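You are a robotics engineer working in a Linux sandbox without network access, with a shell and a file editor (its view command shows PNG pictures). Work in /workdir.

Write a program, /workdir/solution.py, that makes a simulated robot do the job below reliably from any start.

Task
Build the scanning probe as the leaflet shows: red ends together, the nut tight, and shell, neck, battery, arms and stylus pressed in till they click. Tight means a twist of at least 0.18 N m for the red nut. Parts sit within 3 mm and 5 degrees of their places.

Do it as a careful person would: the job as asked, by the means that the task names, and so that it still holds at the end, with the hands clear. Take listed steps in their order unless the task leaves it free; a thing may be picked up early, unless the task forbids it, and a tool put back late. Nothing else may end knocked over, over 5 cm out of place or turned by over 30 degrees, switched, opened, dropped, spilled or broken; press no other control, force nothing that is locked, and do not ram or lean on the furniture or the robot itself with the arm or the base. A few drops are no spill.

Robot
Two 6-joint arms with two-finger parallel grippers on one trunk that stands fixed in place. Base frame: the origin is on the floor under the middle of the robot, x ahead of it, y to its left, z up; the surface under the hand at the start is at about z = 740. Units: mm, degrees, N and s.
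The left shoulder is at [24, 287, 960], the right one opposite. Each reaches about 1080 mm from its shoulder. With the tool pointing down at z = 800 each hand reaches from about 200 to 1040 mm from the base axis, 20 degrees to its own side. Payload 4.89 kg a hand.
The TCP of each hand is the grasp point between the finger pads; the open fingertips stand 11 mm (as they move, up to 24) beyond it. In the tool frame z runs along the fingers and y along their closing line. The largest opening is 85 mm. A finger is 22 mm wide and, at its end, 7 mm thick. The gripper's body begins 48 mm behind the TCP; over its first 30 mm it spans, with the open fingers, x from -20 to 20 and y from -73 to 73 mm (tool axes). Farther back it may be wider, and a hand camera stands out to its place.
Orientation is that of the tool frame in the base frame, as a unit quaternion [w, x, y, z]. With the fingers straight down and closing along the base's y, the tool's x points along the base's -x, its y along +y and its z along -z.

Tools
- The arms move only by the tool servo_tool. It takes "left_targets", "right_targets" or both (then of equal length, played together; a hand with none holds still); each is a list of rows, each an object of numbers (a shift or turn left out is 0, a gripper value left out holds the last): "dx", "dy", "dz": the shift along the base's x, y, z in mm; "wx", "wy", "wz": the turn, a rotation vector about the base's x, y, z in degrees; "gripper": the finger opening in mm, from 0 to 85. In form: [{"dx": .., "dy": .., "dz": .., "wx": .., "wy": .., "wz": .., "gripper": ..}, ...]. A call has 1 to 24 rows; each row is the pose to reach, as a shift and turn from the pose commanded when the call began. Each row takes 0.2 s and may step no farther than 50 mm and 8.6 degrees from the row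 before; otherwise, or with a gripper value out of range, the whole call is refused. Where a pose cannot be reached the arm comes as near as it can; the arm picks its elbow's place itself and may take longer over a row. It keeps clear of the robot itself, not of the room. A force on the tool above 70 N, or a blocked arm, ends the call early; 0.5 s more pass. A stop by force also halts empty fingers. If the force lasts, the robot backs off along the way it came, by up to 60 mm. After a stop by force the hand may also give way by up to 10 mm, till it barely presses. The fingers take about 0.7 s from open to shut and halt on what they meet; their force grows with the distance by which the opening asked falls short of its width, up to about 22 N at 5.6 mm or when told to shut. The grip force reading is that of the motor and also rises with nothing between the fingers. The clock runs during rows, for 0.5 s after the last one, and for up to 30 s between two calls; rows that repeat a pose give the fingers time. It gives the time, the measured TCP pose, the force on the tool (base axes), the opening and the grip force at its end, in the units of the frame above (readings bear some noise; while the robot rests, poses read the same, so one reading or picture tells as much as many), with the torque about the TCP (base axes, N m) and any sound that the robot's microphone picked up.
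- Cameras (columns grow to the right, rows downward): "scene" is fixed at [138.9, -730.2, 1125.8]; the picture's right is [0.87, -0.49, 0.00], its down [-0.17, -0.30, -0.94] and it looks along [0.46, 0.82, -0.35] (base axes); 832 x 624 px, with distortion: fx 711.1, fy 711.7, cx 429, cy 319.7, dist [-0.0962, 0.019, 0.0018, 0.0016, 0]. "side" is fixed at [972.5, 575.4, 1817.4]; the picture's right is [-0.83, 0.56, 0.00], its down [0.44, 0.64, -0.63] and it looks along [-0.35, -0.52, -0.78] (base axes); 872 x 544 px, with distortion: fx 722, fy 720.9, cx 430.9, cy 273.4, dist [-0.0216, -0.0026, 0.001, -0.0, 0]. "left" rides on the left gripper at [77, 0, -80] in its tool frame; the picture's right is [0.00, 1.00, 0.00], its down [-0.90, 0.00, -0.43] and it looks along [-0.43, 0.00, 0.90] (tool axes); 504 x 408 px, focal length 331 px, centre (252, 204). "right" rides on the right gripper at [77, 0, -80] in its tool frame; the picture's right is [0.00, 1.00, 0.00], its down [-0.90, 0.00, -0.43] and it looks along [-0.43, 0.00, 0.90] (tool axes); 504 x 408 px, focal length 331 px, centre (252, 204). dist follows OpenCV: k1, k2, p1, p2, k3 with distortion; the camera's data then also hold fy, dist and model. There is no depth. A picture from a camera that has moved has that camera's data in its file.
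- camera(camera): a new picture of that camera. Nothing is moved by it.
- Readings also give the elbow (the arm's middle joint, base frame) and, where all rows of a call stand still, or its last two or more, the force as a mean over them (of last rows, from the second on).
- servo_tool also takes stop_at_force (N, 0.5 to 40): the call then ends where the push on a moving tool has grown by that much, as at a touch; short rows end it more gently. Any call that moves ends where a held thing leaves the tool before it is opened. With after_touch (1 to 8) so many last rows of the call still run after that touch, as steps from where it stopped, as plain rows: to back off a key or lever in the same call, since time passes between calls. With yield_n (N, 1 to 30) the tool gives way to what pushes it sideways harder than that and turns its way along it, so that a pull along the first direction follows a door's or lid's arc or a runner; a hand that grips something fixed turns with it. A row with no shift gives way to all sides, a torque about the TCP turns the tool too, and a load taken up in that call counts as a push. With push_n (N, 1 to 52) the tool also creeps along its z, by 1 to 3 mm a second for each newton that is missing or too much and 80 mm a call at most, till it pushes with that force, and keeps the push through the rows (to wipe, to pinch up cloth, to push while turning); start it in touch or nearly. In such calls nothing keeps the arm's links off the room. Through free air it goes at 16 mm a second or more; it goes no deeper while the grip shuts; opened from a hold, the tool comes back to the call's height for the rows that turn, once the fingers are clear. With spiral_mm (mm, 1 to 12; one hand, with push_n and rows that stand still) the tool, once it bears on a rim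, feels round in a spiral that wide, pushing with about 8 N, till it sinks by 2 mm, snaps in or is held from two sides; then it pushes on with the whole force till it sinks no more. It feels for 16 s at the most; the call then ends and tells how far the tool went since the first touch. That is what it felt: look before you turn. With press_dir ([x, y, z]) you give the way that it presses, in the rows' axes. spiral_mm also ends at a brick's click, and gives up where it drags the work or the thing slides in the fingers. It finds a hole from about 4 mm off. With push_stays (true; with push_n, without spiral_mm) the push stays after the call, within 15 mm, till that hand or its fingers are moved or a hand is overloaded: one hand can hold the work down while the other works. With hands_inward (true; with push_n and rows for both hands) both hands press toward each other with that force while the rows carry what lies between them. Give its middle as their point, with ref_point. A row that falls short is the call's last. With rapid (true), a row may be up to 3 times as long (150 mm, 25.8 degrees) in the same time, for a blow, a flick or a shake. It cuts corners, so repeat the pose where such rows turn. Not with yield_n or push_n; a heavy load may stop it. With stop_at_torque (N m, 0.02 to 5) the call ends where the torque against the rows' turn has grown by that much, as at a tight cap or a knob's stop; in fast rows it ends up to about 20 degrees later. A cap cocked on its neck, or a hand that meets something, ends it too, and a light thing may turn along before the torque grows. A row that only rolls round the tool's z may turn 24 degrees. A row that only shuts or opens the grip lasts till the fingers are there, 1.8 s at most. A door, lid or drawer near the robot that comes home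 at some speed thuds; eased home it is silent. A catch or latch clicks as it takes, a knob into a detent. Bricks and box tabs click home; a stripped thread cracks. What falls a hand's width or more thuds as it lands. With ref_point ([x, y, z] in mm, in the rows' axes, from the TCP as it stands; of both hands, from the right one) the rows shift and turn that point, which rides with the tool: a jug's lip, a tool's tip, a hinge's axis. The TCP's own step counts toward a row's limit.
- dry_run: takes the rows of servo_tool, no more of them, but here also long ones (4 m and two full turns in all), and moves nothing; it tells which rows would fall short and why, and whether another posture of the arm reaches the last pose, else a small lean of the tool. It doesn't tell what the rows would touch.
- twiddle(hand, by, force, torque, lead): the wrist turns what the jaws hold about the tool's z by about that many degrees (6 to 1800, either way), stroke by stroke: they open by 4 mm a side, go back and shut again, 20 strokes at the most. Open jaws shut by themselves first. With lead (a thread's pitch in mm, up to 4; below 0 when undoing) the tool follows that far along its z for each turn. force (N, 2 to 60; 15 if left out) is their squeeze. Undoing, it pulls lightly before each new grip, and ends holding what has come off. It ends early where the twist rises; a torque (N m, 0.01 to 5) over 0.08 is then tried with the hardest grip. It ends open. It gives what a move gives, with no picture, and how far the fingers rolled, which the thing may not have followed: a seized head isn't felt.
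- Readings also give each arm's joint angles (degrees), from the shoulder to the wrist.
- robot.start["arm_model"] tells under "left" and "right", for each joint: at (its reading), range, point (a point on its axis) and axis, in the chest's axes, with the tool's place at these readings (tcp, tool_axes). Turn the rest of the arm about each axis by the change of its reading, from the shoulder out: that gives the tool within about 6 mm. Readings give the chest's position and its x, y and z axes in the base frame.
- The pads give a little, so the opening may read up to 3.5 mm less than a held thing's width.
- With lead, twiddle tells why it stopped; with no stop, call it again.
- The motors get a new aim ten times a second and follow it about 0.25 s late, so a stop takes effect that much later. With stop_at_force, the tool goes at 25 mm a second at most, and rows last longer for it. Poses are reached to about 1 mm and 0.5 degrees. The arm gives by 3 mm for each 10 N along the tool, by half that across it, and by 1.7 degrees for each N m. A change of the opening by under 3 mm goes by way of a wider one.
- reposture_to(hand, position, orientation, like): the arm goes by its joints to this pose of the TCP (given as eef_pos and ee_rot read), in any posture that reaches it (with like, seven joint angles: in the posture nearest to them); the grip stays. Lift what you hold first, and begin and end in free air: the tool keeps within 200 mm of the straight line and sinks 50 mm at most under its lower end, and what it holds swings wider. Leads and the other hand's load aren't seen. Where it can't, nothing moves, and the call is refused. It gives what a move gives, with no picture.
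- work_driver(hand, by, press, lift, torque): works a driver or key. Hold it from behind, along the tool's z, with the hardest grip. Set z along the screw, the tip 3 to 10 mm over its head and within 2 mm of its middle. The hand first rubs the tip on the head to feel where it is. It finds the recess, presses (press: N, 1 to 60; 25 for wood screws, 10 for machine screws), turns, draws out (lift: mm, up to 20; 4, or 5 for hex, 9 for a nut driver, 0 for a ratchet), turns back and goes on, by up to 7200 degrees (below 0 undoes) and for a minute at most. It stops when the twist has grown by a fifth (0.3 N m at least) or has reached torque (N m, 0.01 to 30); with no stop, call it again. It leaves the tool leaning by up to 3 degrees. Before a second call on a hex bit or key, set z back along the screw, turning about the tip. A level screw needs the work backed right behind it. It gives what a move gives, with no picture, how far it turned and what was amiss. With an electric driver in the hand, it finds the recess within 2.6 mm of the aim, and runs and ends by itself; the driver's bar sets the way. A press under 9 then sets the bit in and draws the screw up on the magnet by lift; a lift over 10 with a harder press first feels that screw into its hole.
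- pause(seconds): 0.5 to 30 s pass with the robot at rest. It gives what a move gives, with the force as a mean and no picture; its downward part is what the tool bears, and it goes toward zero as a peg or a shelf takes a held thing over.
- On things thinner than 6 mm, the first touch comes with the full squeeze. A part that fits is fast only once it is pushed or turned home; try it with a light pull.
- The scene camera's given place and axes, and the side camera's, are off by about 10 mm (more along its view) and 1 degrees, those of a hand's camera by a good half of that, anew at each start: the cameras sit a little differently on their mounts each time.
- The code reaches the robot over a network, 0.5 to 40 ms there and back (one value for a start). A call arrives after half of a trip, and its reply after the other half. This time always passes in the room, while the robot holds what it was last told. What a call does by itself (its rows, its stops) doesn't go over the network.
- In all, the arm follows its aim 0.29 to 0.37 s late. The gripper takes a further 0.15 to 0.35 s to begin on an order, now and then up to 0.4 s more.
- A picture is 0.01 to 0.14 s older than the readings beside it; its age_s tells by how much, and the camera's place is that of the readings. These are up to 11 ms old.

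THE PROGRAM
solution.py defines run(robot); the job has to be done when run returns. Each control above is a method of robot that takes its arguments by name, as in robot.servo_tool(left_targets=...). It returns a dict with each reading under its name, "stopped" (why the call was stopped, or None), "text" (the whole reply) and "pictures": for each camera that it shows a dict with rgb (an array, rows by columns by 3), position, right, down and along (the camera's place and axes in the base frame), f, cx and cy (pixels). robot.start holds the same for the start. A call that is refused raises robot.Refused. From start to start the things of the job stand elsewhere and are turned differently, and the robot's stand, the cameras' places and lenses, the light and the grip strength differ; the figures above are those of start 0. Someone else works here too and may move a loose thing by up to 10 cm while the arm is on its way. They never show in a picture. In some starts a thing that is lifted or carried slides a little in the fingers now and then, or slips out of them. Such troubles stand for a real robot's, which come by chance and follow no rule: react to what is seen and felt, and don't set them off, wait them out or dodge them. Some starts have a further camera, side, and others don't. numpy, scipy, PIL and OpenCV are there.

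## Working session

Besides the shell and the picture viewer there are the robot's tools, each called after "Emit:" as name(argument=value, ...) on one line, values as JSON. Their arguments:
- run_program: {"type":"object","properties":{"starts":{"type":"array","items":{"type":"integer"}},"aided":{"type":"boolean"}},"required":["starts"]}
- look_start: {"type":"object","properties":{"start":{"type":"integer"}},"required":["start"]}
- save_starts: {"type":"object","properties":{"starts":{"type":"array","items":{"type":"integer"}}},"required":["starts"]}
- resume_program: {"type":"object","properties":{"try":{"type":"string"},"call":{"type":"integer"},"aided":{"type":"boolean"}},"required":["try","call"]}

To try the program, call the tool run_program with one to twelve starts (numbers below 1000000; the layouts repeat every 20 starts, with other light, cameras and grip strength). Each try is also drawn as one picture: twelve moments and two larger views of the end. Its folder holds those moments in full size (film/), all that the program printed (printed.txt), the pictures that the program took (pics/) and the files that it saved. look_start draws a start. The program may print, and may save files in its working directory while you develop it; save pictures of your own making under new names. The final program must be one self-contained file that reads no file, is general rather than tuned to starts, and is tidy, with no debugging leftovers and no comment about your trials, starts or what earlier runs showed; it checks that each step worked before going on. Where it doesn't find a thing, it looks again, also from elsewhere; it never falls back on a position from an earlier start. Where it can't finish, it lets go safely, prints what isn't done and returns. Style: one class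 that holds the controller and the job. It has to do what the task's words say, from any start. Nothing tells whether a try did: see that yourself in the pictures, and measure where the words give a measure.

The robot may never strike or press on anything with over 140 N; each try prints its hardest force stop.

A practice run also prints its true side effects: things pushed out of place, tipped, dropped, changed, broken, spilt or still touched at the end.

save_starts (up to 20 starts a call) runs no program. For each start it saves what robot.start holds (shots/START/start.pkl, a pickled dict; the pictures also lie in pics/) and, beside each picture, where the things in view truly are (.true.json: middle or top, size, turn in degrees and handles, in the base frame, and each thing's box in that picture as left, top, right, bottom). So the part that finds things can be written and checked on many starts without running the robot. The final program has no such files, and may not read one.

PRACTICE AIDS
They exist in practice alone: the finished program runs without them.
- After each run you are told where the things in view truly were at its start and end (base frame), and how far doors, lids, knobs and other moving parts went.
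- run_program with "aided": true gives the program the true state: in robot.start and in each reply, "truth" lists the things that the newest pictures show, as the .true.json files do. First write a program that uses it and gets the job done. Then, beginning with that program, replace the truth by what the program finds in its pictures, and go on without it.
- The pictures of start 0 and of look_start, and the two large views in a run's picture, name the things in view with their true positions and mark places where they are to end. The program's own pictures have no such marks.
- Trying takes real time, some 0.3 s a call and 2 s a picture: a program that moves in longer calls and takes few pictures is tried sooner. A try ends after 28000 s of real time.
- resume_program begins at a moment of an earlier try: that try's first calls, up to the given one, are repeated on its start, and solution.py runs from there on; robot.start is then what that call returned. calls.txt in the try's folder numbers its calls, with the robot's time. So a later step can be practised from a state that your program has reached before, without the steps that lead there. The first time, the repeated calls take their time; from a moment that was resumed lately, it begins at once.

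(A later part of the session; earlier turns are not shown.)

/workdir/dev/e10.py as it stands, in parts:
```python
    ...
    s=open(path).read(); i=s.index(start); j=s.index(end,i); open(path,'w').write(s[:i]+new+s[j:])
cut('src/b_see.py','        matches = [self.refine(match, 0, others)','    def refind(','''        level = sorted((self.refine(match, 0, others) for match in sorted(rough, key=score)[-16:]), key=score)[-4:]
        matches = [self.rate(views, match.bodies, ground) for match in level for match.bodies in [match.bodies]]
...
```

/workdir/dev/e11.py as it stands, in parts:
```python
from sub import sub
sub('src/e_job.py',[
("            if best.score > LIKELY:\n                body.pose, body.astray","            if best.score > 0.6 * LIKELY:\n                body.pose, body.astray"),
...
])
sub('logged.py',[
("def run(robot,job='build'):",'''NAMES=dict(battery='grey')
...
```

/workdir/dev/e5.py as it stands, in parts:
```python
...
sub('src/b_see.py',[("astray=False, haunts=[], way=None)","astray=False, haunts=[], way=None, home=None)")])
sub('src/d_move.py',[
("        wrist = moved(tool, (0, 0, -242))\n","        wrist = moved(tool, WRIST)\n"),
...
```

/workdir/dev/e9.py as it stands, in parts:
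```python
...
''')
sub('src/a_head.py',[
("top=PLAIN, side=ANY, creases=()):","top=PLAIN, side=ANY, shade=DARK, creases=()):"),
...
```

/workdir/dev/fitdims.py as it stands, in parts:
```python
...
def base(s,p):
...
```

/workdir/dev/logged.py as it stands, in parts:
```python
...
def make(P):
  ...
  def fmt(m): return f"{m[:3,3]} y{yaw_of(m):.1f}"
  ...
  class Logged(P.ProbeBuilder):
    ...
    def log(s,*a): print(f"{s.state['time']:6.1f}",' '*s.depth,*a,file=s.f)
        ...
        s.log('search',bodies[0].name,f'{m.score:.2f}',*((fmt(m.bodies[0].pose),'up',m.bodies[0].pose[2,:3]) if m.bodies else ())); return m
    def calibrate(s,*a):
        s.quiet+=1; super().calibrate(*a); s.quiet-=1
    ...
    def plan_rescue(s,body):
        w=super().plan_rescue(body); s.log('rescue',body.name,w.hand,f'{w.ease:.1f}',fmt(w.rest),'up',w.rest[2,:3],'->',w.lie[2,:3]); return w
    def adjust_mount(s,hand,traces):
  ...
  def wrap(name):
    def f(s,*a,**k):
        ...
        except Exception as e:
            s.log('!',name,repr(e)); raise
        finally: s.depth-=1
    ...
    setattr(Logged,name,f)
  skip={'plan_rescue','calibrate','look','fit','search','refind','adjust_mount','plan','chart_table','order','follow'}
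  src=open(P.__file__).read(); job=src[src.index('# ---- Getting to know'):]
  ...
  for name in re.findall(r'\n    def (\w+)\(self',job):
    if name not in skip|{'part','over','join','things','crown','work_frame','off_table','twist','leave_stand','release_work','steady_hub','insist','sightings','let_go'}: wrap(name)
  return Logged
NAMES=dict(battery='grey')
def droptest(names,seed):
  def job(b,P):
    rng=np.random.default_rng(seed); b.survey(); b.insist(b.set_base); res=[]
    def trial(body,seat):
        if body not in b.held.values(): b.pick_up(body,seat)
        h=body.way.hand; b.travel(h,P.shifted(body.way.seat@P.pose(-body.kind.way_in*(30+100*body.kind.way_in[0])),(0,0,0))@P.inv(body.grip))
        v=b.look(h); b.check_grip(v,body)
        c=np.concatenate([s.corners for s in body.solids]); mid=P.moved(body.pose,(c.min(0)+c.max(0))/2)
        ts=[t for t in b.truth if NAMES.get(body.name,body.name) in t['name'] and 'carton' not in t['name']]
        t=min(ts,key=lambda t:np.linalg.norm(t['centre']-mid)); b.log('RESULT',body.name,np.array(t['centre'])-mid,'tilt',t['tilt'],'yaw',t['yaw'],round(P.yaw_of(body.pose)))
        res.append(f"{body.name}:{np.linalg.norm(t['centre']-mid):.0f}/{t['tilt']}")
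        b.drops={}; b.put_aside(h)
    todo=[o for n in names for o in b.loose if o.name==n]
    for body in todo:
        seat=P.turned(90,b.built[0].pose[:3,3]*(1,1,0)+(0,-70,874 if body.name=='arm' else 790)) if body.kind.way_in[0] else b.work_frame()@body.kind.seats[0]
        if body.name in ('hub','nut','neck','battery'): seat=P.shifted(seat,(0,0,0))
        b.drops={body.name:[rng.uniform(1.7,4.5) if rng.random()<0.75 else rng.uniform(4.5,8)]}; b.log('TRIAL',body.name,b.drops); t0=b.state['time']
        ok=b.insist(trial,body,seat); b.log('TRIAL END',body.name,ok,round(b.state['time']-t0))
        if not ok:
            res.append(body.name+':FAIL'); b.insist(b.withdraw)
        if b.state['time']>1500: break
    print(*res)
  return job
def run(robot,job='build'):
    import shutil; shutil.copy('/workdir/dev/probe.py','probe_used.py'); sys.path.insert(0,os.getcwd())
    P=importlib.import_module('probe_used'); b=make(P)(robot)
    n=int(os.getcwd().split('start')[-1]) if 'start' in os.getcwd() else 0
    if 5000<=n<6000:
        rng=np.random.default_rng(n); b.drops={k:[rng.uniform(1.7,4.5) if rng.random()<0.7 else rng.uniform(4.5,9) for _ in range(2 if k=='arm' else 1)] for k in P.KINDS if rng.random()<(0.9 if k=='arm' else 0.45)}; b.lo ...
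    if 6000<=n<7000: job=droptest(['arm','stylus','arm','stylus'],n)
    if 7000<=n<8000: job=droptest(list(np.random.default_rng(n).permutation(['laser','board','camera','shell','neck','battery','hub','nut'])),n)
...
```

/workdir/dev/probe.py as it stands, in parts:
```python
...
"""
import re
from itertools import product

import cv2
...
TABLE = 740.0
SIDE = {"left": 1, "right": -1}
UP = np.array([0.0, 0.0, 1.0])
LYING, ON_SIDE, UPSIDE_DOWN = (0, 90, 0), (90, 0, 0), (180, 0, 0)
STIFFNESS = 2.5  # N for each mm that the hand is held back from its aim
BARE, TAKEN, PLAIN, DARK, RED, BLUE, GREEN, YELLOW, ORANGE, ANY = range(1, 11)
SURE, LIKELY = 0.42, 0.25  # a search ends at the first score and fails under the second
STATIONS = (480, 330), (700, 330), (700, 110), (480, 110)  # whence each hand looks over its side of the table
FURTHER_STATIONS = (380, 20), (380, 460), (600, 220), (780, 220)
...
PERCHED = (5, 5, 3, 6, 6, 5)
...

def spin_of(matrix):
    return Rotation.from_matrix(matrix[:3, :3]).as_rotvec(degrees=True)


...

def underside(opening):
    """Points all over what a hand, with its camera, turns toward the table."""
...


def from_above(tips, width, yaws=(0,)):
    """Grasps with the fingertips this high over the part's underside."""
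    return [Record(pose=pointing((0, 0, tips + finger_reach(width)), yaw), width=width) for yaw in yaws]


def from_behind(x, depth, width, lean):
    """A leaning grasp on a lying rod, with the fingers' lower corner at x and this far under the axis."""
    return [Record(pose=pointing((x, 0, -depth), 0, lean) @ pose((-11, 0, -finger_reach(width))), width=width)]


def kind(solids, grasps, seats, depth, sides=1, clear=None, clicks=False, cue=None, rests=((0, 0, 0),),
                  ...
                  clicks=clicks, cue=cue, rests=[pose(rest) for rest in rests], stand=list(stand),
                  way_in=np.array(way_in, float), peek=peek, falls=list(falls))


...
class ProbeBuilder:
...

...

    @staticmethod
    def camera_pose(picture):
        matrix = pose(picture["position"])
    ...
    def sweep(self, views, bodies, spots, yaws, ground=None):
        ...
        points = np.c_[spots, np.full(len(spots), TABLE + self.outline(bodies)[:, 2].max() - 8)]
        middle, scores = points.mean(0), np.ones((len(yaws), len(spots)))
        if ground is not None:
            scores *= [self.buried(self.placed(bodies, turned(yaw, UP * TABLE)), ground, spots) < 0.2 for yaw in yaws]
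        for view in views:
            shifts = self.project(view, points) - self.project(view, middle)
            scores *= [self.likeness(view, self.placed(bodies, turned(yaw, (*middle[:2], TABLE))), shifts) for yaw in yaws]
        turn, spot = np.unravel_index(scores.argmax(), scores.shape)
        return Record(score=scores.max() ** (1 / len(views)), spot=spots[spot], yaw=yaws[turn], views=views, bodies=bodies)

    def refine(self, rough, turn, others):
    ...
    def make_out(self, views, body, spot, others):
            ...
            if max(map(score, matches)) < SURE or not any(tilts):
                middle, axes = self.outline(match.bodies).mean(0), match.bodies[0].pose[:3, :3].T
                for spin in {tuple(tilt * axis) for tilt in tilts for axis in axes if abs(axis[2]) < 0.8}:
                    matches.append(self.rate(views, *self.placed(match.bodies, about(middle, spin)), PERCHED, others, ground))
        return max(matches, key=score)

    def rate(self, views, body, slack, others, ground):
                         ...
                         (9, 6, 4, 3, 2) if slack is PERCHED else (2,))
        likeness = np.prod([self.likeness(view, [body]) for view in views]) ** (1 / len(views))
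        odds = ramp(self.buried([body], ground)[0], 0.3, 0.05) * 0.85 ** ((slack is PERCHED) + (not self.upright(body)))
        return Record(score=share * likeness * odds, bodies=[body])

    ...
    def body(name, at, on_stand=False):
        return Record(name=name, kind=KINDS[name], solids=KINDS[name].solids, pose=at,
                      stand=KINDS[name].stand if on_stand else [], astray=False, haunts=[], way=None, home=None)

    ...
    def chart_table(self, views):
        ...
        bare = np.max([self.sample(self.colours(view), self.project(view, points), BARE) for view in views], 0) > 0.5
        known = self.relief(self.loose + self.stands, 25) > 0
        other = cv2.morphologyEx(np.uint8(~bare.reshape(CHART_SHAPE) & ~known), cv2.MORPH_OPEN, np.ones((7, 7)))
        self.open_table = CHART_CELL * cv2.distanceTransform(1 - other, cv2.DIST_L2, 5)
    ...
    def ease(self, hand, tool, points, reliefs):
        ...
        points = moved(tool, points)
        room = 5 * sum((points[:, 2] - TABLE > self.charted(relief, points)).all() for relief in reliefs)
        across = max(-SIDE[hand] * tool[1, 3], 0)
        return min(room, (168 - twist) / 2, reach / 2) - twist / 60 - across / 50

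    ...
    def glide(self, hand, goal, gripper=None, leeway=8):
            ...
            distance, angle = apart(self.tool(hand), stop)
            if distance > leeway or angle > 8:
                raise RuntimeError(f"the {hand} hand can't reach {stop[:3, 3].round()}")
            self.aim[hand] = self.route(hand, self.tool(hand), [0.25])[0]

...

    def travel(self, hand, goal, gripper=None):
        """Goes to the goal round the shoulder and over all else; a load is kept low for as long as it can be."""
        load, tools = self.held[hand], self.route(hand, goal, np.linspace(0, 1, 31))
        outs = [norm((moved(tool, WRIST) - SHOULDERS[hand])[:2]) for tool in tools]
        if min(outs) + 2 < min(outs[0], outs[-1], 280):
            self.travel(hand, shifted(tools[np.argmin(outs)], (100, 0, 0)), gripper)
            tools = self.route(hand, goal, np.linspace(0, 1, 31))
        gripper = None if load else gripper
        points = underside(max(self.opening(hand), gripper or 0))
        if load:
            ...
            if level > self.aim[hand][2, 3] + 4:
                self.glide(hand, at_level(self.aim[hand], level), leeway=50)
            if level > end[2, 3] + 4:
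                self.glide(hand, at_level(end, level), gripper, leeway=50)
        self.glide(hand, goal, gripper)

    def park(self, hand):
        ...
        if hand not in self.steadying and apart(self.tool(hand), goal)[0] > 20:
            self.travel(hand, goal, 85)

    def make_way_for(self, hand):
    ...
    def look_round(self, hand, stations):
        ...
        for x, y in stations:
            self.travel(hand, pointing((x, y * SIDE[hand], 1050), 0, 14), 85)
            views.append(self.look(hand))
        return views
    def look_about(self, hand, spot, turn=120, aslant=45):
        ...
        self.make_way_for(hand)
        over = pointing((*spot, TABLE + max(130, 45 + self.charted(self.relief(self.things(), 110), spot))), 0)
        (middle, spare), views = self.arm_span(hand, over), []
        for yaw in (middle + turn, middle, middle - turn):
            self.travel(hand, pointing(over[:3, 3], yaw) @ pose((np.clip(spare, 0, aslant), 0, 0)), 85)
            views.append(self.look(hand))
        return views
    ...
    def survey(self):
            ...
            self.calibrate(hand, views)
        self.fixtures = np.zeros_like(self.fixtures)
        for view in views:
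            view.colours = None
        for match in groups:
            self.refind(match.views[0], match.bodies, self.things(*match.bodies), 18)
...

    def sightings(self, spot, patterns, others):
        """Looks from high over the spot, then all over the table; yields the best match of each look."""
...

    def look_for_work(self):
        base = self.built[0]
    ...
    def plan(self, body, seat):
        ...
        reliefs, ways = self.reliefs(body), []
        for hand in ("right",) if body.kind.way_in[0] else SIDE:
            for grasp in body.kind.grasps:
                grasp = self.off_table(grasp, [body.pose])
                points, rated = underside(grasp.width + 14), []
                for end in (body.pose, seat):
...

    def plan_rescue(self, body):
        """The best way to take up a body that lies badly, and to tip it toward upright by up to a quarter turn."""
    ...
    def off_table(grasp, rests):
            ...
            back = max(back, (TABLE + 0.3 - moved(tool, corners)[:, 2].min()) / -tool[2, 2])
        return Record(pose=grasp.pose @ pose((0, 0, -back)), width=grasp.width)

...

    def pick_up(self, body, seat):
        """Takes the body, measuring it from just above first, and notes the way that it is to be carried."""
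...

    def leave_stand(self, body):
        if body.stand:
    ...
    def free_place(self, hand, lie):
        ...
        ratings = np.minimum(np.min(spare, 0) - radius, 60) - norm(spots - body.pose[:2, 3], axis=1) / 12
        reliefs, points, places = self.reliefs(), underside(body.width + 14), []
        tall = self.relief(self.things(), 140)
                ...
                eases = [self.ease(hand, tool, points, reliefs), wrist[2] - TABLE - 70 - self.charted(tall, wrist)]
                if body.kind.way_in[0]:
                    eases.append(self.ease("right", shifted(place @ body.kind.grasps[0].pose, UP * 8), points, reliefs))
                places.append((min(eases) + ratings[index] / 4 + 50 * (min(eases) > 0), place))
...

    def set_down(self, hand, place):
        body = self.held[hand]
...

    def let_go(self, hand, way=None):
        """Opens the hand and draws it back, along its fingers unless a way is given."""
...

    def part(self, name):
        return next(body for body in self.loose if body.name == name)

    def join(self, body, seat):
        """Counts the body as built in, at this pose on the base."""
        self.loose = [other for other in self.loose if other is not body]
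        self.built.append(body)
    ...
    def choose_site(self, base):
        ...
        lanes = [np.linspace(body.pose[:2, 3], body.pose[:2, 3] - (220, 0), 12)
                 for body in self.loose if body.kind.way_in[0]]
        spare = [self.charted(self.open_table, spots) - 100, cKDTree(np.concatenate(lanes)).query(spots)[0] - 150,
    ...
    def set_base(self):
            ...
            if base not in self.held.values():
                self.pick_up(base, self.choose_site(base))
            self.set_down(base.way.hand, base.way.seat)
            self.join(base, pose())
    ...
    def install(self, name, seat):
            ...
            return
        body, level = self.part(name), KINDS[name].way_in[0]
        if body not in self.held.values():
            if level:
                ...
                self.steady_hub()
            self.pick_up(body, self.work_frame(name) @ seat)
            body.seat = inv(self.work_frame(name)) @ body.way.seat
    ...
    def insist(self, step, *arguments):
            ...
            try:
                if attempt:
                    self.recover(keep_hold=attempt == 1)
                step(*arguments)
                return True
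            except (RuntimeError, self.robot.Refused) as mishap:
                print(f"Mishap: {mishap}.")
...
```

```bash
cd /workdir/dev; cp -r src src_v5a; cat >> sub.py <<'EOF'
def cut(path,start,end,new):
    s=open(path).read(); assert s.count(start)==1,(start,s.count(start)); i=s.index(start); j=s.index(end,i+len(start)) if end else len(s)
    open(path,'w').write(s[:i]+new+s[j:])
EOF
cat > e20.py <<'EOF'
from sub import *
A,B,D,E='src/a_head.py','src/b_see.py','src/d_move.py','src/e_job.py'
sub(A,[("import re\nfrom itertools","import re\nfrom functools import lru_cache\nfrom itertools"),
("def underside(opening):","@lru_cache(None)\ndef underside(opening):"),
("def spin_of(matrix):",'''def unrolled(matrix):
    """The pose, rolled about its x axis till its y axis is level."""
    return matrix @ pose(spin=(-np.degrees(np.arctan2(matrix[2, 1], matrix[2, 2])), 0, 0))


def spin_of(matrix):'''),
("def from_above(tips, width, yaws=(0,)):",'''def grasp_at(tool, width, gap=14):
    """A tool pose in a part's frame, the part's width there, and the opening with which the fingers go round it."""
    return Record(pose=tool, width=width, opening=round(width + gap))


def from_above(tips, width, yaws=(0,)):'''),
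("[Record(pose=pointing((0, 0, tips + finger_reach(width)), yaw), width=width) for yaw in yaws]","[grasp_at(pointing((0, 0, tips + finger_reach(width)), yaw), width) for yaw in yaws]"),
("[Record(pose=pointing((x, 0, -depth), 0, lean) @ pose((-11, 0, -finger_reach(width))), width=width)]","[grasp_at(pointing((x, 0, -depth), 0, lean) @ pose((-11, 0, -finger_reach(width))), width)]"),
("way_in=np.array(way_in, float), peek","way_in=np.array(way_in, float), is_rod=bool(way_in[0]), peek"),
])
sub(B,[("stand=KINDS[name].stand if on_stand else [], astray=False, haunts=[], way=None, home=None)",
"stand=KINDS[name].stand if on_stand else [], astray=False, haunts=[], misses=[],\n                      way=None, home=None)"),
('''                middle, axes = self.outline(match.bodies).mean(0), match.bodies[0].pose[:3, :3].T
                for spin in {tuple(tilt * axis) for tilt in tilts for axis in axes if abs(axis[2]) < 0.8}:
                    matches.append(self.rate(views, *self.placed(match.bodies, about(middle, spin)), PERCHED, others, ground))
''','''                middle, axes = self.outline(match.bodies).mean(0), match.bodies[0].pose[:3, body.kind.is_rod:3].T
                for spin in {tuple(tilt * axis) for tilt in tilts for axis in axes if abs(axis[2]) < 0.8}:
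                    tilted, = self.placed(match.bodies, about(middle, spin))
                    matches.append(self.rate(views, tilted, PERCHED, others, ground))
'''),
('''        likeness = np.prod([self.likeness(view, [body])''','''        if body.kind.is_rod:
            body.pose = unrolled(body.pose)
        likeness = np.prod([self.likeness(view, [body])'''),
('''        odds = ramp(self.buried([body], ground)[0], 0.3, 0.05) * 0.85 ** ((slack is PERCHED) + (not self.upright(body)))
        return Record(score=share * likeness * odds, bodies=[body])''',
'''        odds = 0.85 ** ((slack is PERCHED) + (not self.upright(body)))
        return Record(score=share * likeness * odds * ramp(self.buried([body], ground)[0], 0.3, 0.05), bodies=[body])'''),
('''            scores *= [self.likeness(view, self.placed(bodies, turned(yaw, (*middle[:2], TABLE))), shifts) for yaw in yaws]
''','''            scores *= [self.likeness(view, self.placed(bodies, turned(yaw, at)), shifts) for yaw in yaws]
'''),
('''        middle, scores = points.mean(0), np.ones((len(yaws), len(spots)))
''','''        middle, at, scores = points.mean(0), (*spots.mean(0), TABLE), np.ones((len(yaws), len(spots)))
'''),
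('''        return Record(score=scores.max() ** (1 / len(views)), spot=spots[spot], yaw=yaws[turn], views=views, bodies=bodies)''',
'''        return Record(score=scores.max() ** (1 / len(views)), spot=spots[spot], yaw=yaws[turn],
                      views=views, bodies=bodies)'''),
])
sub(D,[('''        known = self.relief(self.loose + self.stands, 25) > 0
''','''        self.fixtures = np.zeros_like(self.fixtures)
        known = self.relief(self.things(), 25) > 0
'''),
('''        room = 5 * sum((points[:, 2] - TABLE > self.charted(relief, points)).all() for relief in reliefs)
        across = max(-SIDE[hand] * tool[1, 3], 0)
''','''        gaps = np.array([(points[:, 2] - TABLE - self.charted(relief, points)).min() for relief in reliefs])
        room, across = 5 * (gaps > 0).sum() + min(gaps[0], 0), max(-SIDE[hand] * tool[1, 3], 0)
'''),
('''            if distance > leeway or angle > 8:
                raise''','''            if distance > leeway or angle > 8:
                self.aim[hand] = self.tool(hand)
                raise'''),
('''    def travel(self, hand, goal, gripper=None):
        """Goes to the goal round the shoulder and over all else; a load is kept low for as long as it can be."""
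''','''    def travel(self, hand, goal, gripper=None, leeway=8):
        self.cruise(hand, goal, gripper)
        self.glide(hand, goal, None if self.held[hand] else gripper, leeway)

    def cruise(self, hand, goal, gripper=None):
        """Gets round the shoulder and over all that is in the way to the goal; a load is kept as low as it can be."""
'''),
("self.travel(hand, shifted(tools[np.argmin(outs)], (100, 0, 0)), gripper)","self.travel(hand, shifted(tools[np.argmin(outs)], (100, 0, 0)), gripper, ROUGHLY)"),
("underside(max(self.opening(hand), gripper or 0))","underside(round(max(self.opening(hand), gripper or 0)))"),
("self.glide(hand, at_level(self.aim[hand], level), leeway=50)","self.glide(hand, at_level(self.aim[hand], level), leeway=ROUGHLY)"),
('''                self.glide(hand, at_level(end, level), gripper, leeway=50)
        self.glide(hand, goal, gripper)
''','''                self.glide(hand, at_level(end, level), gripper, ROUGHLY)
'''),
("            self.travel(hand, goal, 85)\n","            self.travel(hand, goal, 85, ROUGHLY)\n"),
])
sub(A,[("STIFFNESS = 2.5","ROUGHLY = 50  # how far a hand may fall short of a pose that needn't be exact\nSTIFFNESS = 2.5")])
sub(E,[("0, 14), 85)\n","0, 14), 85, ROUGHLY)\n"),
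('''        over = pointing((*spot, TABLE + max(130, 45 + self.charted(self.relief(self.things(), 110), spot))), 0)
        (middle, spare), views = self.arm_span(hand, over), []
''','''        over = pointing((*spot, TABLE + max(130, 45 + self.charted(self.relief(self.things(), 110), spot))), 0)
        inward = np.linspace(0, (560, 140 * SIDE[hand], 1000) - over[:3, 3], 30)
        over = next(shifted(over, step) for step in inward if self.arm_span(hand, shifted(over, step))[1] > 0)
        (middle, spare), views = self.arm_span(hand, over), []
'''),
("pose((np.clip(spare, 0, aslant), 0, 0)), 85)","pose((min(spare, aslant), 0, 0)), 85, ROUGHLY)"),
('''        self.fixtures = np.zeros_like(self.fixtures)
        for view in views:
            view.colours = None
''','''        for view in views:
            view.colours = None
'''),
])
cut(E,"    def sightings(self","    def look_for_work",'''    def take_stock(self):
        """Looks over the table again, and finds those parts that are no longer where they were."""
        views = [view for hand in SIDE for view in self.look_round(hand, STATIONS)]
        for body in self.loose:
            near = sorted(views, key=lambda view: norm(self.project(view, body.pose[:3, 3]) - view.centre))[:3]
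            shares = [self.fit([view], self.placed([body], pose()), others=self.things(body)) for view in near]
            body.astray = body.astray or max(shares) < SURE
        for body in sorted(self.loose, key=lambda body: -np.ptp(body.solids[0].corners, axis=0).prod()):
            if body.astray:
                self.look_for(body)
        self.chart_table(views)

    def sightings(self, spot, patterns, others):
        """Looks from high over the spot, then all over the table; yields the best match of each look."""
        hands, station = self.hands_for(spot), (np.clip(spot[0], 400, 720), np.clip(abs(spot[1]), 0, 440))
        self.release_work()
        for hand, stations in [(hands[0], [station])] + list(product(hands, (STATIONS, FURTHER_STATIONS))):
            views = self.look_round(hand, stations)
            yield max((self.search(views, pattern, others) for pattern in patterns), key=score)

    def leads(self, body, others):
        """Yields spots that are worth a close look: where the body seems to be, has been, or could be hidden."""
        haunts, body.haunts = [self.middle([body])] + body.haunts, []
        hideouts = sorted((self.middle([other]) for other in others), key=lambda spot: norm(spot - haunts[0]))
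        for sighting in self.sightings(haunts[0], [[lie] for lie in self.lies(body)], others):
            if sighting.score > 0.6 * LIKELY:
                yield self.middle(sighting.bodies)
            yield from haunts
        yield from hideouts

    def look_for(self, body):
        """Finds a part that has fallen or been moved, and makes out how it lies."""
        self.leave_stand(body)
        others, best, visited = self.things(body), Record(score=0.0), []
        for spot in self.leads(body, others):
            if all(norm(spot - old) > 25 for old in visited):
                visited.append(spot)
                views = self.look_about(self.hands_for(spot)[0], spot)
                best = max(best, self.make_out(views, body, spot, others), key=score)
            if best.score > 0.8 * SURE:
                break
        if best.score < 0.6 * LIKELY:
            raise RuntimeError(f"the {body.name} can't be found")
        body.pose, body.astray = best.bodies[0].pose, False

''')
sub(E,[("        for hand in (\"right\",) if body.kind.way_in[0] else SIDE:","        for hand in (\"right\",) if body.kind.is_rod else SIDE:"),
("points, rated = underside(grasp.width + 14), []","points, rated = underside(grasp.opening), []")])
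cut(E,"    def plan_rescue(self","    @staticmethod\n    def off_table",'''    def holds(self, body, yaw):
        """Yields where fingers of this yaw can pinch the body: a middle, a width, and how far that is off centre."""
        points = moved(turned(-yaw), self.outline([body]))
        centre = (points[:, 0].min() + points[:, 0].max()) / 2
        for shift in range(-48, 49, 4):
            inner, outer = (points[np.abs(points[:, 0] - centre - shift) < half] for half in (6, 12))
            if len(inner) and 3.5 < np.ptp(outer[:, 1]) < min(np.ptp(inner[:, 1]) + 1, 62):
                width, across = np.ptp(inner[:, 1]), (inner[:, 1].min() + inner[:, 1].max()) / 2
                levels = inner[np.abs(inner[:, 1] - across) > width / 2 - 0.6, 2]
                level = max((levels.min() + levels.max()) / 2, points[:, 2].max() - 58)
                yield moved(turned(yaw), (centre + shift, across, level)), width, abs(shift)

    def plan_rescue(self, body):
        """The best way to take up a body that lies badly, and to tip it toward upright by up to a quarter turn."""
        tilt, reliefs, ways = np.degrees(np.arccos(np.clip(body.pose[2, 2], 0, 1))), self.reliefs(body), []
        axes = [sign * axis for axis in body.pose[:3, :3].T for sign in (1, -1) if abs(axis[2]) < 0.6]
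        for axis, turn in product(axes, {0, tilt * (tilt > 40)}):
            lie = self.resting(body, levelled(pose(spin=axis * turn) @ body.pose))
            yaw, gain = np.degrees(np.arctan2(-axis[0], axis[1])), 60 * lie[2, 2] + 15 * lie[2, 0] + turn / 3
            styles = product(self.holds(body, yaw), (0, -20) if turn else (0, -20, 20), ((6, 14), (3, 14), (4, 7)))
            for (middle, width, shift), lean, (depth, gap) in styles:
                tool = pointing(middle, yaw, lean - 0.3 * turn) @ pose((0, 0, depth - finger_reach(width)))
                grasp = grasp_at(inv(body.pose) @ tool, width, gap)
                grasp = self.off_table(grasp, [body.pose, shifted(lie, UP * TABLE)])
                tool, points = body.pose @ grasp.pose, np.r_[underside(grasp.opening), underside(round(width))]
                cost = shift / 3 + abs(lean) / 8 + 30 * abs(axis[2]) + 20 - depth - gap
                cost += 40 * sum(norm(miss - middle) < 9 for miss in body.misses)
                for hand in SIDE:
                    ease = self.ease(hand, tool, points, reliefs)
                    ways.append(Record(hand=hand, grasp=grasp, rest=body.pose, lie=lie, middle=middle, open=ease > 0,
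                                       ease=(200 + min(ease, 15) if ease > 0 else 4 * ease) + gain - cost))
        if not ways:
            body.astray = True
            raise RuntimeError(f"the {body.name} offers no hold")
        return max(ways, key=lambda way: way.ease)

''')
sub(E,[("return Record(pose=grasp.pose @ pose((0, 0, -back)), width=grasp.width)","return Record(pose=grasp.pose @ pose((0, 0, -back)), width=grasp.width, opening=grasp.opening)")])
cut(E,"    def pick_up(self","    def leave_stand",'''    def pick_up(self, name, seat):
        """Takes a part of this kind for the seat; one that lies badly is first set right on free table."""
        for _ in range(10):
            body = self.part(name)
            if body.astray:
                self.look_for(body)
            way = self.plan(body, seat) if body.pose[2, 2] > 0.998 and len(body.misses) < 3 else None
            if way and way.open:
                if self.approach(body, way, LIKELY) and self.take(body, way, 3.5):
                    body.way, body.home = way, None if name == "board" else way.rest
                    body.haunts.append(seat[:2, 3])
                    return body
                continue
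            self.release_work()
            way = self.plan_rescue(body)
            if not (way.open or body.misses):
                body.misses.append(body.pose[:3, 3] - 100 * UP)
            elif self.approach(body, way, 0.4 * LIKELY) and self.take(body, way, 7):
                self.set_down(way.hand, self.free_place(way.hand, way.lie))
            else:
                body.astray = True
        raise RuntimeError(f"the {name} can't be picked up")

    def approach(self, body, way, least):
        """Measures the body from just above; tells whether it is seen where the way was planned for."""
        body.pose = way.rest
        self.make_way_for(way.hand)
        self.travel(way.hand, self.over(body.pose @ way.grasp.pose, [body], 25), 85, ROUGHLY)
        view, others = self.look(way.hand), self.things(body)
        self.discount(view, others)
        body.astray = self.refind(view, [body], others, 12) < least
        return not body.astray and (np.array(apart(way.rest, body.pose)) < (12, 10)).all()

    def take(self, body, way, leeway):
        """Goes down round the body, grips it and lifts it a little; tells whether it came, about as wide as due."""
        hand, grasp = way.hand, way.grasp
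        goal = body.pose @ grasp.pose
        above = self.over(goal, [body], 12)
        body.haunts = [self.middle([body])]
        body.misses.append(moved(goal, (0, 0, finger_reach(grasp.width) - 5)))
        self.glide(hand, above, grasp.opening)
        if not self.creep(hand, goal, 8, step=5):
            self.grip(hand, 0)
            if self.opening(hand) > 2 and abs(self.opening(hand) - grasp.width) < leeway + grasp.width / 20:
                miss = inv(self.tool(hand)) @ goal
                body.grip = pose(miss[:3, 3] * (1, 0, 1), spin_of(miss) * (0, 1, 0)) @ inv(grasp.pose)
                self.held[hand], body.width, body.way, body.home = body, self.opening(hand), None, None
                self.leave_stand(body)
                if not self.creep(hand, shifted(goal, UP * 15), 15, step=5):
                    body.misses = []
                    return True
                self.held[hand], body.astray = None, True
            self.grip(hand, grasp.opening)
        self.glide(hand, at_level(self.tool(hand), above[2, 3] + 15))
        return False

''')
sub(E,[("underside(body.width + 14), []","underside(round(body.width) + 14), []"),
("                if body.kind.way_in[0]:\n                    eases.append(self.ease(\"right\", shifted(place @ body.kind.grasps[0].pose, UP * 8), points, reliefs))",
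"                if body.kind.is_rod:\n                    regrasp = shifted(place @ body.kind.grasps[0].pose, UP * 8)\n                    eases.append(self.ease(\"right\", regrasp, points, reliefs))"),
("for body in self.loose if body.kind.way_in[0]]","for body in self.loose if body.kind.is_rod]"),
])
cut(E,"    def set_down(self","    def let_go",'''    def set_down(self, hand, place, within=np.inf):
        """Lowers the held body till it bears and lets go, unless it bears more than within over the place."""
        body = self.held[hand]
        goal = place @ inv(body.grip)
        self.cruise(hand, shifted(goal, UP * 25))
        above = at_level(goal, max(self.aim[hand][2, 3], goal[2, 3] + 25))
        self.glide(hand, above)
        if not self.creep(hand, shifted(goal, UP * 8), 6, step=5):
            self.creep(hand, shifted(goal, -2 * UP), 6, step=2)
        if body.pose[2, 3] - place[2, 3] > within:
            body.way = None
            self.glide(hand, shifted(above, UP * 20))
            raise RuntimeError(f"something is in the way of the {body.name}")
        self.let_go(hand, UP)
        body.pose = place

    def put_aside(self, hand):
        """Sets the held body down where it came from, if it stood well there, or else on free table."""
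        body = self.held[hand]
        if body.home is None:
            self.set_down(hand, self.free_place(hand, self.resting(body, levelled(body.pose))))
        else:
            self.set_down(hand, body.home)
            body.stand = body.kind.stand if body.home[2, 3] > TABLE + 20 else []

''')
cut(E,"    def part(self","    def join",'''    def part(self, name):
        """The loose part of this kind that is in hand, or else has been missed the least."""
        return min((body for body in self.loose if body.name == name),
                   key=lambda body: (body not in self.held.values(), len(body.misses)))

''')
sub(E,[("self.pick_up(base, self.choose_site(base))\n            self.set_down(base.way.hand, base.way.seat)","self.pick_up(\"base\", self.choose_site(base))\n            self.set_down(base.way.hand, base.way.seat, within=12)"),
("KINDS[name].way_in[0]\n","KINDS[name].is_rod\n"),
("            self.pick_up(body, self.work_frame(name) @ seat)","            body = self.pick_up(name, self.work_frame(name) @ seat)"),
('''                if attempt:
                    self.recover(keep_hold=attempt == 1)
''','''                if attempt:
                    self.recover(keep_hold=attempt == 1)
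                    if step not in (self.survey, self.withdraw) and not any(self.held.values()):
                        self.take_stock()
'''),
("except (RuntimeError, self.robot.Refused) as mishap:","except Exception as mishap:"),
])
EOF
python3 e20.py && sh mk.sh && python3 -c "import probe" && awk 'length>120' probe.py; grep -n "way_in\[0\]" probe.py
```

```text
247:                  way_in=np.array(way_in, float), is_rod=bool(way_in[0]), peek=peek, falls=list(falls))
```

```bash
cd /workdir/dev; cat > e21.py <<'EOF'
from sub import *
A,B,D,E='src/a_head.py','src/b_see.py','src/d_move.py','src/e_job.py'
sub(B,[("way=None, home=None)","cramped=False, way=None, home=None)")])
sub(E,[('''            if not (way.open or body.misses):
                body.misses.append(body.pose[:3, 3] - 100 * UP)
''','''            if not (way.open or body.cramped):
                body.cramped = True
'''),
("or else has been missed the least.","or else gives the least trouble."),
("len(body.misses)))\n","len(body.misses) + body.cramped))\n"),
("                    body.misses = []\n","                    body.misses, body.cramped = [], False\n"),
])
cut('logged.py',"def droptest(","def run(robot",'''def droptest(names,seed):
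  def job(b,P):
    rng=np.random.default_rng(seed); b.survey(); b.insist(b.set_base); res=[]
    def trial(name,seat):
        body=b.part(name)
        if body not in b.held.values(): body=b.pick_up(name,seat)
        h=body.way.hand; b.travel(h,P.shifted(body.way.seat@P.pose(-body.kind.way_in*(30+100*body.kind.way_in[0])),(0,0,0))@P.inv(body.grip))
        v=b.look(h); b.check_grip(v,body)
        c=np.concatenate([s.corners for s in body.solids]); mid=P.moved(body.pose,(c.min(0)+c.max(0))/2)
        ts=[t for t in b.truth if NAMES.get(body.name,body.name) in t['name'] and 'carton' not in t['name']]
        t=min(ts,key=lambda t:np.linalg.norm(t['centre']-mid)); b.log('RESULT',body.name,np.array(t['centre'])-mid,'tilt',t['tilt'],'yaw',t['yaw'],round(P.yaw_of(body.pose)))
        res.append(f"{body.name}:{np.linalg.norm(t['centre']-mid):.0f}/{t['tilt']}")
        b.drops={}
        if body.kind.is_rod:
            keep=body.pose; body.pose=P.pose((600,230,800)); place=b.free_place(h,b.resting(body,P.levelled(keep))); body.pose=keep
            b.set_down(h,place); b.loose=[o for o in b.loose if o is not body]; b.stands.append(body)
        else: b.put_aside(h)
    for name in names:
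        rod=P.KINDS[name].is_rod
        seat=P.turned(90,b.built[0].pose[:3,3]*(1,1,0)+(0,-70,874 if name=='arm' else 790)) if rod else b.work_frame()@P.KINDS[name].seats[0]
        b.drops={name:[rng.uniform(1.7,3.4 if rod else 4.5) if rng.random()<0.85 else rng.uniform(4.5,8)]}; b.log('TRIAL',name,b.drops); t0=b.state['time']
        ok=b.insist(trial,name,seat); b.log('TRIAL END',name,ok,round(b.state['time']-t0))
        if not ok: res.append(name+':FAIL'); break
        if b.state['time']>1900: break
    print(*res)
  return job
''')
sub('logged.py',[("droptest(['arm','stylus','arm','stylus'],n)","droptest(['arm']*4+['stylus'],n)"),
("'sightings','let_go'}","'sightings','let_go','leads','holds'}"),
("s.log('rescue',body.name,w.hand,f'{w.ease:.1f}',fmt(w.rest),'up',w.rest[2,:3],'->',w.lie[2,:3])","s.log('rescue',body.name,w.hand,f'{w.ease:.1f}',fmt(w.rest),'up',w.rest[2,:3],'->',w.lie[2,:3],'at',w.middle,'w',round(w.grasp.width),w.grasp.opening)"),
("    def calibrate(s,*a):","    def take_stock(s):\n        s.log('> take_stock'); s.depth+=1\n        try: super().take_stock()\n        finally: s.depth-=1\n    def calibrate(s,*a):"),
("skip={'plan_rescue',","skip={'take_stock','plan_rescue',"),
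("s.log('!',name,repr(e)); raise","s.log('!',name,repr(e),*([traceback.format_exc()] if not isinstance(e,RuntimeError) else [])); raise"),
])
EOF
python3 e21.py && sh mk.sh && cat > t_res.py <<'EOF'
import time; from show import *
np.set_printoptions(precision=1,suppress=True,linewidth=200)
def case(r,n,at,yaw,pitch,idx):
    b,v=load(r,n); arms=[o for o in b.loose if o.name=='arm']
    st=pickle.load(open(f'{rundir(r)}/v014.pkl','rb')); rests=[x[1] for x in st['loose'] if x[0]=='arm']
    b.stands=[Record(name='stand',pose=p,solids=KINDS['arm'].stand,stand=[]) for p in rests]
    o=arms[idx]; o.stand=[]; o.pose=turned(yaw,at)@pose(spin=(0,pitch,0))
    t=time.time(); 
    for k in range(3):
        w=b.plan_rescue(o); T=o.pose@w.grasp.pose; print(r,w.hand,round(w.ease,1),w.middle,moved(inv(o.pose),w.middle),round(w.grasp.width,1),w.grasp.opening,b.stance(w.hand,T)[3:],round(time.time()-t,1)); o.misses.append(w.middle)
case('020_start6000',29,(718.8,-205.9,758.3),0,7,1)
case('020_start6002',27,(650.5,-71,769.2),13.7,-13,0)
case('020_start6003',29,(793.5,-199,751),-88,1,3)
EOF
OMP_NUM_THREADS=1 python3 t_res.py
```

```text
020_start6000 right 265.5 [ 701.3 -205.9  759.8] [-17.5   0.   -0.6] 18.3 32 [-0. -0.  0.] 0.9
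020_start6000 left 264.0 [ 649.3 -205.9  767.4] [-70.1   0.    0.5] 17.5 31 [ 0. -0.  0.] 1.8
020_start6000 right 259.9 [ 637.3 -205.9  768.3] [-82.1   0.   -0. ] 18.0 32 [-0. -0.  0.] 2.5
020_start6002 right 262.9 [571.9 -90.2 750.8] [-83.   -0.    0.2] 18.0 32 [ 0.  -0.  13.7] 0.8
020_start6002 left 259.0 [560.2 -93.  749. ] [-95.1  -0.    1.2] 17.5 31 [ 0.  -0.  13.7] 1.7
020_start6002 right 256.9 [583.6 -87.3 752.4] [-70.9  -0.   -0.8] 17.5 31 [ 0.  -0.  13.7] 2.5
020_start6003 right 257.6 [ 793.6 -201.5  751. ] [2.5 0.  0.1] 7.8 22 [-0. -0. 92.] 0.8
020_start6003 right 217.6 [ 793.6 -201.5  751. ] [2.5 0.  0.1] 7.8 22 [-0. -0. 92.] 1.5
020_start6003 right 177.6 [ 793.6 -201.5  751. ] [2.5 0.  0.1] 7.8 22 [-0. -0. 92.] 2.4
```

Emit:
run_program(starts=[6000,6002,6005,6006], aided=true)

```text
start 6000: the program ran to its end; ended at 906 s after 471 calls; force stops 0; side effects: none; picture: runs/021_start6000/film.png
truly, at the start (base frame, mm): scanner base middle [513.0, -147.0, 755.0], turned -105.0 degrees; laser module middle [684.0, 84.0, 755.0], turned 137.0 degrees; camera module middle [753.0, -20.0, 755.0], turned -173.0 degrees; circuit board middle [540.0, 202.0, 759.0], turned -90.0 degrees; target hub middle [435.0, -341.0, 751.0], turned 171.0 degrees; scanner shell middle [400.0, 189.0, 765.0], turned -120.0 degrees; scanner neck middle [547.0, 110.0, 790.0], turned 60.0 degrees; grey battery middle [585.0, 15.0, 753.0], turned 10.0 degrees; red nut middle [633.0, -66.0, 748.0], turned -150.0 degrees; probe stylus middle [534.0, -336.0, 764.0], turned -90.0 degrees; target arm middle [652.0, -155.0, 763.0], turned -90.0 degrees; target arm middle [652.0, -205.0, 763.0], turned -90.0 degrees; target arm middle [652.0, -256.0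, 763.0], turned -90.0 degrees; target arm middle [652.0, -306.0, 763.0], turned -90.0 degrees; module carton middle [850.0, -470.0, 770.0], turned -95.0 degrees; scanner leaflet middle [916.0, -57.0, 873.0], turned -95.0 degrees
truly, at the end (base frame, mm): scanner base middle [410.0, 18.0, 755.0], turned -150.0 degrees; laser module middle [684.0, 84.0, 755.0], turned 137.0 degrees; camera module middle [753.0, -20.0, 755.0], turned -173.0 degrees; circuit board middle [540.0, 202.0, 759.0], turned -90.0 degrees; target hub middle [435.0, -341.0, 751.0], turned 171.0 degrees; scanner shell middle [400.0, 189.0, 765.0], turned -120.0 degrees; scanner neck middle [547.0, 110.0, 790.0], turned 60.0 degrees; grey battery middle [585.0, 15.0, 753.0], turned 10.0 degrees; red nut middle [633.0, -66.0, 748.0], turned -150.0 degrees; probe stylus middle [374.0, -187.0, 748.0], turned -71.0 degrees; target arm middle [490.0, -211.0, 749.0], turned -80.0 degrees; target arm middle [640.0, 165.0, 749.0], turned -20.0 degrees; target arm middle [536.0, -120.0, 749.0], turned -80.0 degrees; target arm middle [507.0, 286.0, 749.0], turned -20.0 degrees
Mishap: the base has slipped.
Mishap: the arm has slipped.
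Mishap: the arm has slipped.
Mishap: the arm has slipped.
Mishap: the arm has slipped.
Mishap: the stylus has slipped.
Mishap: the right hand can't reach [ 374. -178.  797.].
Mishap: the right hand can't reach [ 376. -179.  799.].
Mishap: the right hand can't reach [ 378. -186.  784.].
Mishap: the right hand can't reach [ 378. -186.  784.].
arm:1/90 arm:1/92 arm:1/90 arm:1/90 stylus:FAIL
t 905.9 real 919 built 1 {} twist 0.0

start 6002: the program ran to its end; ended at 1112 s after 447 calls; force stops 0; side effects: none; picture: runs/021_start6002/film.png
truly, at the start (base frame, mm): scanner base middle [483.0, -89.0, 755.0], turned -6.0 degrees; laser module middle [506.0, 192.0, 755.0], turned -162.0 degrees; camera module middle [606.0, 255.0, 755.0], turned -177.0 degrees; circuit board middle [540.0, 302.0, 759.0], turned -90.0 degrees; target hub middle [453.0, -169.0, 751.0], turned -11.0 degrees; scanner shell middle [535.0, 56.0, 765.0], turned -58.0 degrees; scanner neck middle [337.0, 89.0, 790.0], turned -36.0 degrees; grey battery middle [647.0, 366.0, 753.0], turned -87.0 degrees; red nut middle [678.0, 75.0, 748.0], turned -167.0 degrees; probe stylus middle [534.0, -236.0, 764.0], turned -90.0 degrees; target arm middle [652.0, -55.0, 763.0], turned -90.0 degrees; target arm middle [652.0, -105.0, 763.0], turned -90.0 degrees; target arm middle [652.0, -156.0, 763.0], turned -90.0 degrees; target arm middle [652.0, -206.0, 763.0], turned -90.0 degrees; module carton middle [850.0, -370.0, 770.0], turned -95.0 degrees; scanner leaflet middle [844.0, 28.0, 873.0], turned -100.0 degrees
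truly, at the end (base frame, mm): scanner base middle [410.0, 211.0, 755.0], turned -90.0 degrees; laser module middle [506.0, 192.0, 755.0], turned -162.0 degrees; camera module middle [606.0, 255.0, 755.0], turned -177.0 degrees; circuit board middle [540.0, 302.0, 759.0], turned -90.0 degrees; target hub middle [453.0, -169.0, 751.0], turned -11.0 degrees; scanner shell middle [535.0, 56.0, 765.0], turned -58.0 degrees; scanner neck middle [337.0, 89.0, 790.0], turned -36.0 degrees; grey battery middle [647.0, 366.0, 753.0], turned -87.0 degrees; red nut middle [678.0, 75.0, 748.0], turned -167.0 degrees; probe stylus middle [430.0, -285.0, 748.0], turned -120.0 degrees; target arm middle [405.0, -20.0, 749.0], turned -60.0 degrees; target arm middle [609.0, 150.0, 749.0], turned 40.0 degrees; target arm middle [536.0, -85.0, 749.0], turned -60.0 degrees; target arm middle [357.0, -123.0, 749.0], turned -59.0 degrees; module carton middle [850.0, -370.0, 770.0], turned -95.0 degrees
Mishap: the arm has slipped.
Mishap: the arm has slipped.
Mishap: the arm has slipped.
Mishap: the arm has slipped.
arm:11/90 arm:1/92 arm:4/90 arm:1/90 stylus:1/90
t 1111.8 real 1152 built 1 {} twist 0.0

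start 6005: the program ran to its end; ended at 1300 s after 547 calls; force stops 0; side effects: none; picture: runs/021_start6005/film.png
truly, at the start (base frame, mm): scanner base middle [458.0, 180.0, 755.0], turned -61.0 degrees; laser module middle [559.0, 59.0, 755.0], turned -174.0 degrees; camera module middle [354.0, 213.0, 755.0], turned -80.0 degrees; circuit board middle [540.0, 302.0, 759.0], turned -90.0 degrees; target hub middle [558.0, -70.0, 751.0], turned 102.0 degrees; scanner shell middle [716.0, 296.0, 765.0], turned 15.0 degrees; scanner neck middle [652.0, -316.0, 790.0], turned -132.0 degrees; grey battery middle [643.0, 119.0, 753.0], turned -107.0 degrees; red nut middle [739.0, 134.0, 748.0], turned 129.0 degrees; probe stylus middle [534.0, -236.0, 764.0], turned -90.0 degrees; target arm middle [652.0, -55.0, 763.0], turned -90.0 degrees; target arm middle [652.0, -105.0, 763.0], turned -90.0 degrees; target arm middle [652.0, -156.0, 763.0], turned -90.0 degrees; target arm middle [652.0, -206.0, 763.0], turned -90.0 degrees; module carton middle [850.0, -370.0, 770.0], turned -95.0 degrees; scanner leaflet middle [878.0, -56.0, 873.0], turned -91.0 degrees
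truly, at the end (base frame, mm): scanner base middle [460.0, 140.0, 755.0], turned -120.0 degrees; laser module middle [559.0, 59.0, 755.0], turned -174.0 degrees; camera module middle [354.0, 213.0, 755.0], turned -80.0 degrees; circuit board middle [540.0, 302.0, 759.0], turned -90.0 degrees; target hub middle [558.0, -70.0, 751.0], turned 102.0 degrees; scanner shell middle [716.0, 296.0, 765.0], turned 15.0 degrees; scanner neck middle [652.0, -316.0, 790.0], turned -132.0 degrees; grey battery middle [643.0, 119.0, 753.0], turned -107.0 degrees; red nut middle [739.0, 134.0, 748.0], turned 129.0 degrees; probe stylus middle [370.0, -14.0, 748.0], turned -60.0 degrees; target arm middle [415.0, -75.0, 749.0], turned -60.0 degrees; target arm middle [401.0, -209.0, 749.0], turned 60.0 degrees; target arm middle [716.0, 44.0, 749.0], turned -60.0 degrees; target arm middle [475.0, -135.0, 749.0], turned -80.0 degrees
Mishap: the base has slipped.
Mishap: the arm has slipped.
Mishap: the arm has slipped.
Mishap: the arm has slipped.
Mishap: the arm has slipped.
Mishap: the stylus has slipped.
arm:1/90 arm:1/90 arm:1/90 arm:1/90 stylus:2/88
t 1299.9 real 1319 built 1 {} twist 0.0

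start 6006: the program ran to its end; ended at 1933 s after 748 calls; force stops 0; side effects: none; picture: runs/021_start6006/film.png
truly, at the start (base frame, mm): scanner base middle [803.0, 263.0, 755.0], turned -3.0 degrees; laser module middle [708.0, 92.0, 755.0], turned 152.0 degrees; camera module middle [810.0, 345.0, 755.0], turned -15.0 degrees; circuit board middle [690.0, 302.0, 759.0], turned -90.0 degrees; target hub middle [676.0, -324.0, 751.0], turned -8.0 degrees; scanner shell middle [546.0, 118.0, 765.0], turned 57.0 degrees; scanner neck middle [653.0, -47.0, 790.0], turned -96.0 degrees; grey battery middle [743.0, 173.0, 753.0], turned -66.0 degrees; red nut middle [564.0, -6.0, 748.0], turned -106.0 degrees; probe stylus middle [684.0, -236.0, 764.0], turned -90.0 degrees; target arm middle [802.0, -54.0, 763.0], turned -90.0 degrees; target arm middle [802.0, -104.0, 763.0], turned -90.0 degrees; target arm middle [802.0, -156.0, 763.0], turned -90.0 degrees; target arm middle [802.0, -206.0, 763.0], turned -90.0 degrees
truly, at the end (base frame, mm): scanner base middle [511.0, 250.0, 755.0], turned -150.0 degrees; laser module middle [708.0, 92.0, 755.0], turned 152.0 degrees; camera module middle [810.0, 345.0, 755.0], turned -15.0 degrees; circuit board middle [690.0, 302.0, 759.0], turned -90.0 degrees; target hub middle [676.0, -324.0, 751.0], turned -8.0 degrees; scanner shell middle [546.0, 118.0, 765.0], turned 57.0 degrees; scanner neck middle [652.0, -47.0, 790.0], turned -96.0 degrees; grey battery middle [743.0, 173.0, 753.0], turned -66.0 degrees; red nut middle [564.0, -6.0, 748.0], turned -106.0 degrees; probe stylus middle [746.0, 29.0, 748.0], turned -100.0 degrees; target arm middle [597.0, -119.0, 749.0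], turned -80.0 degrees; target arm middle [490.0, -104.0, 749.0], turned 120.0 degrees; target arm middle [536.0, -208.0, 749.0], turned 100.0 degrees; target arm middle [457.0, -16.0, 749.0], turned 120.0 degrees; scanner leaflet middle [1030.0, 65.0, 873.0], turned -92.0 degrees
Mishap: the arm has slipped.
Mishap: the arm has slipped.
Mishap: the arm has slipped.
Mishap: the arm has slipped.
Mishap: the stylus has slipped.
arm:1/90 arm:2/90 arm:3/90 arm:1/90 stylus:2/90
t 1932.5 real 1926 built 1 {'thud': 1} twist 0.0
```

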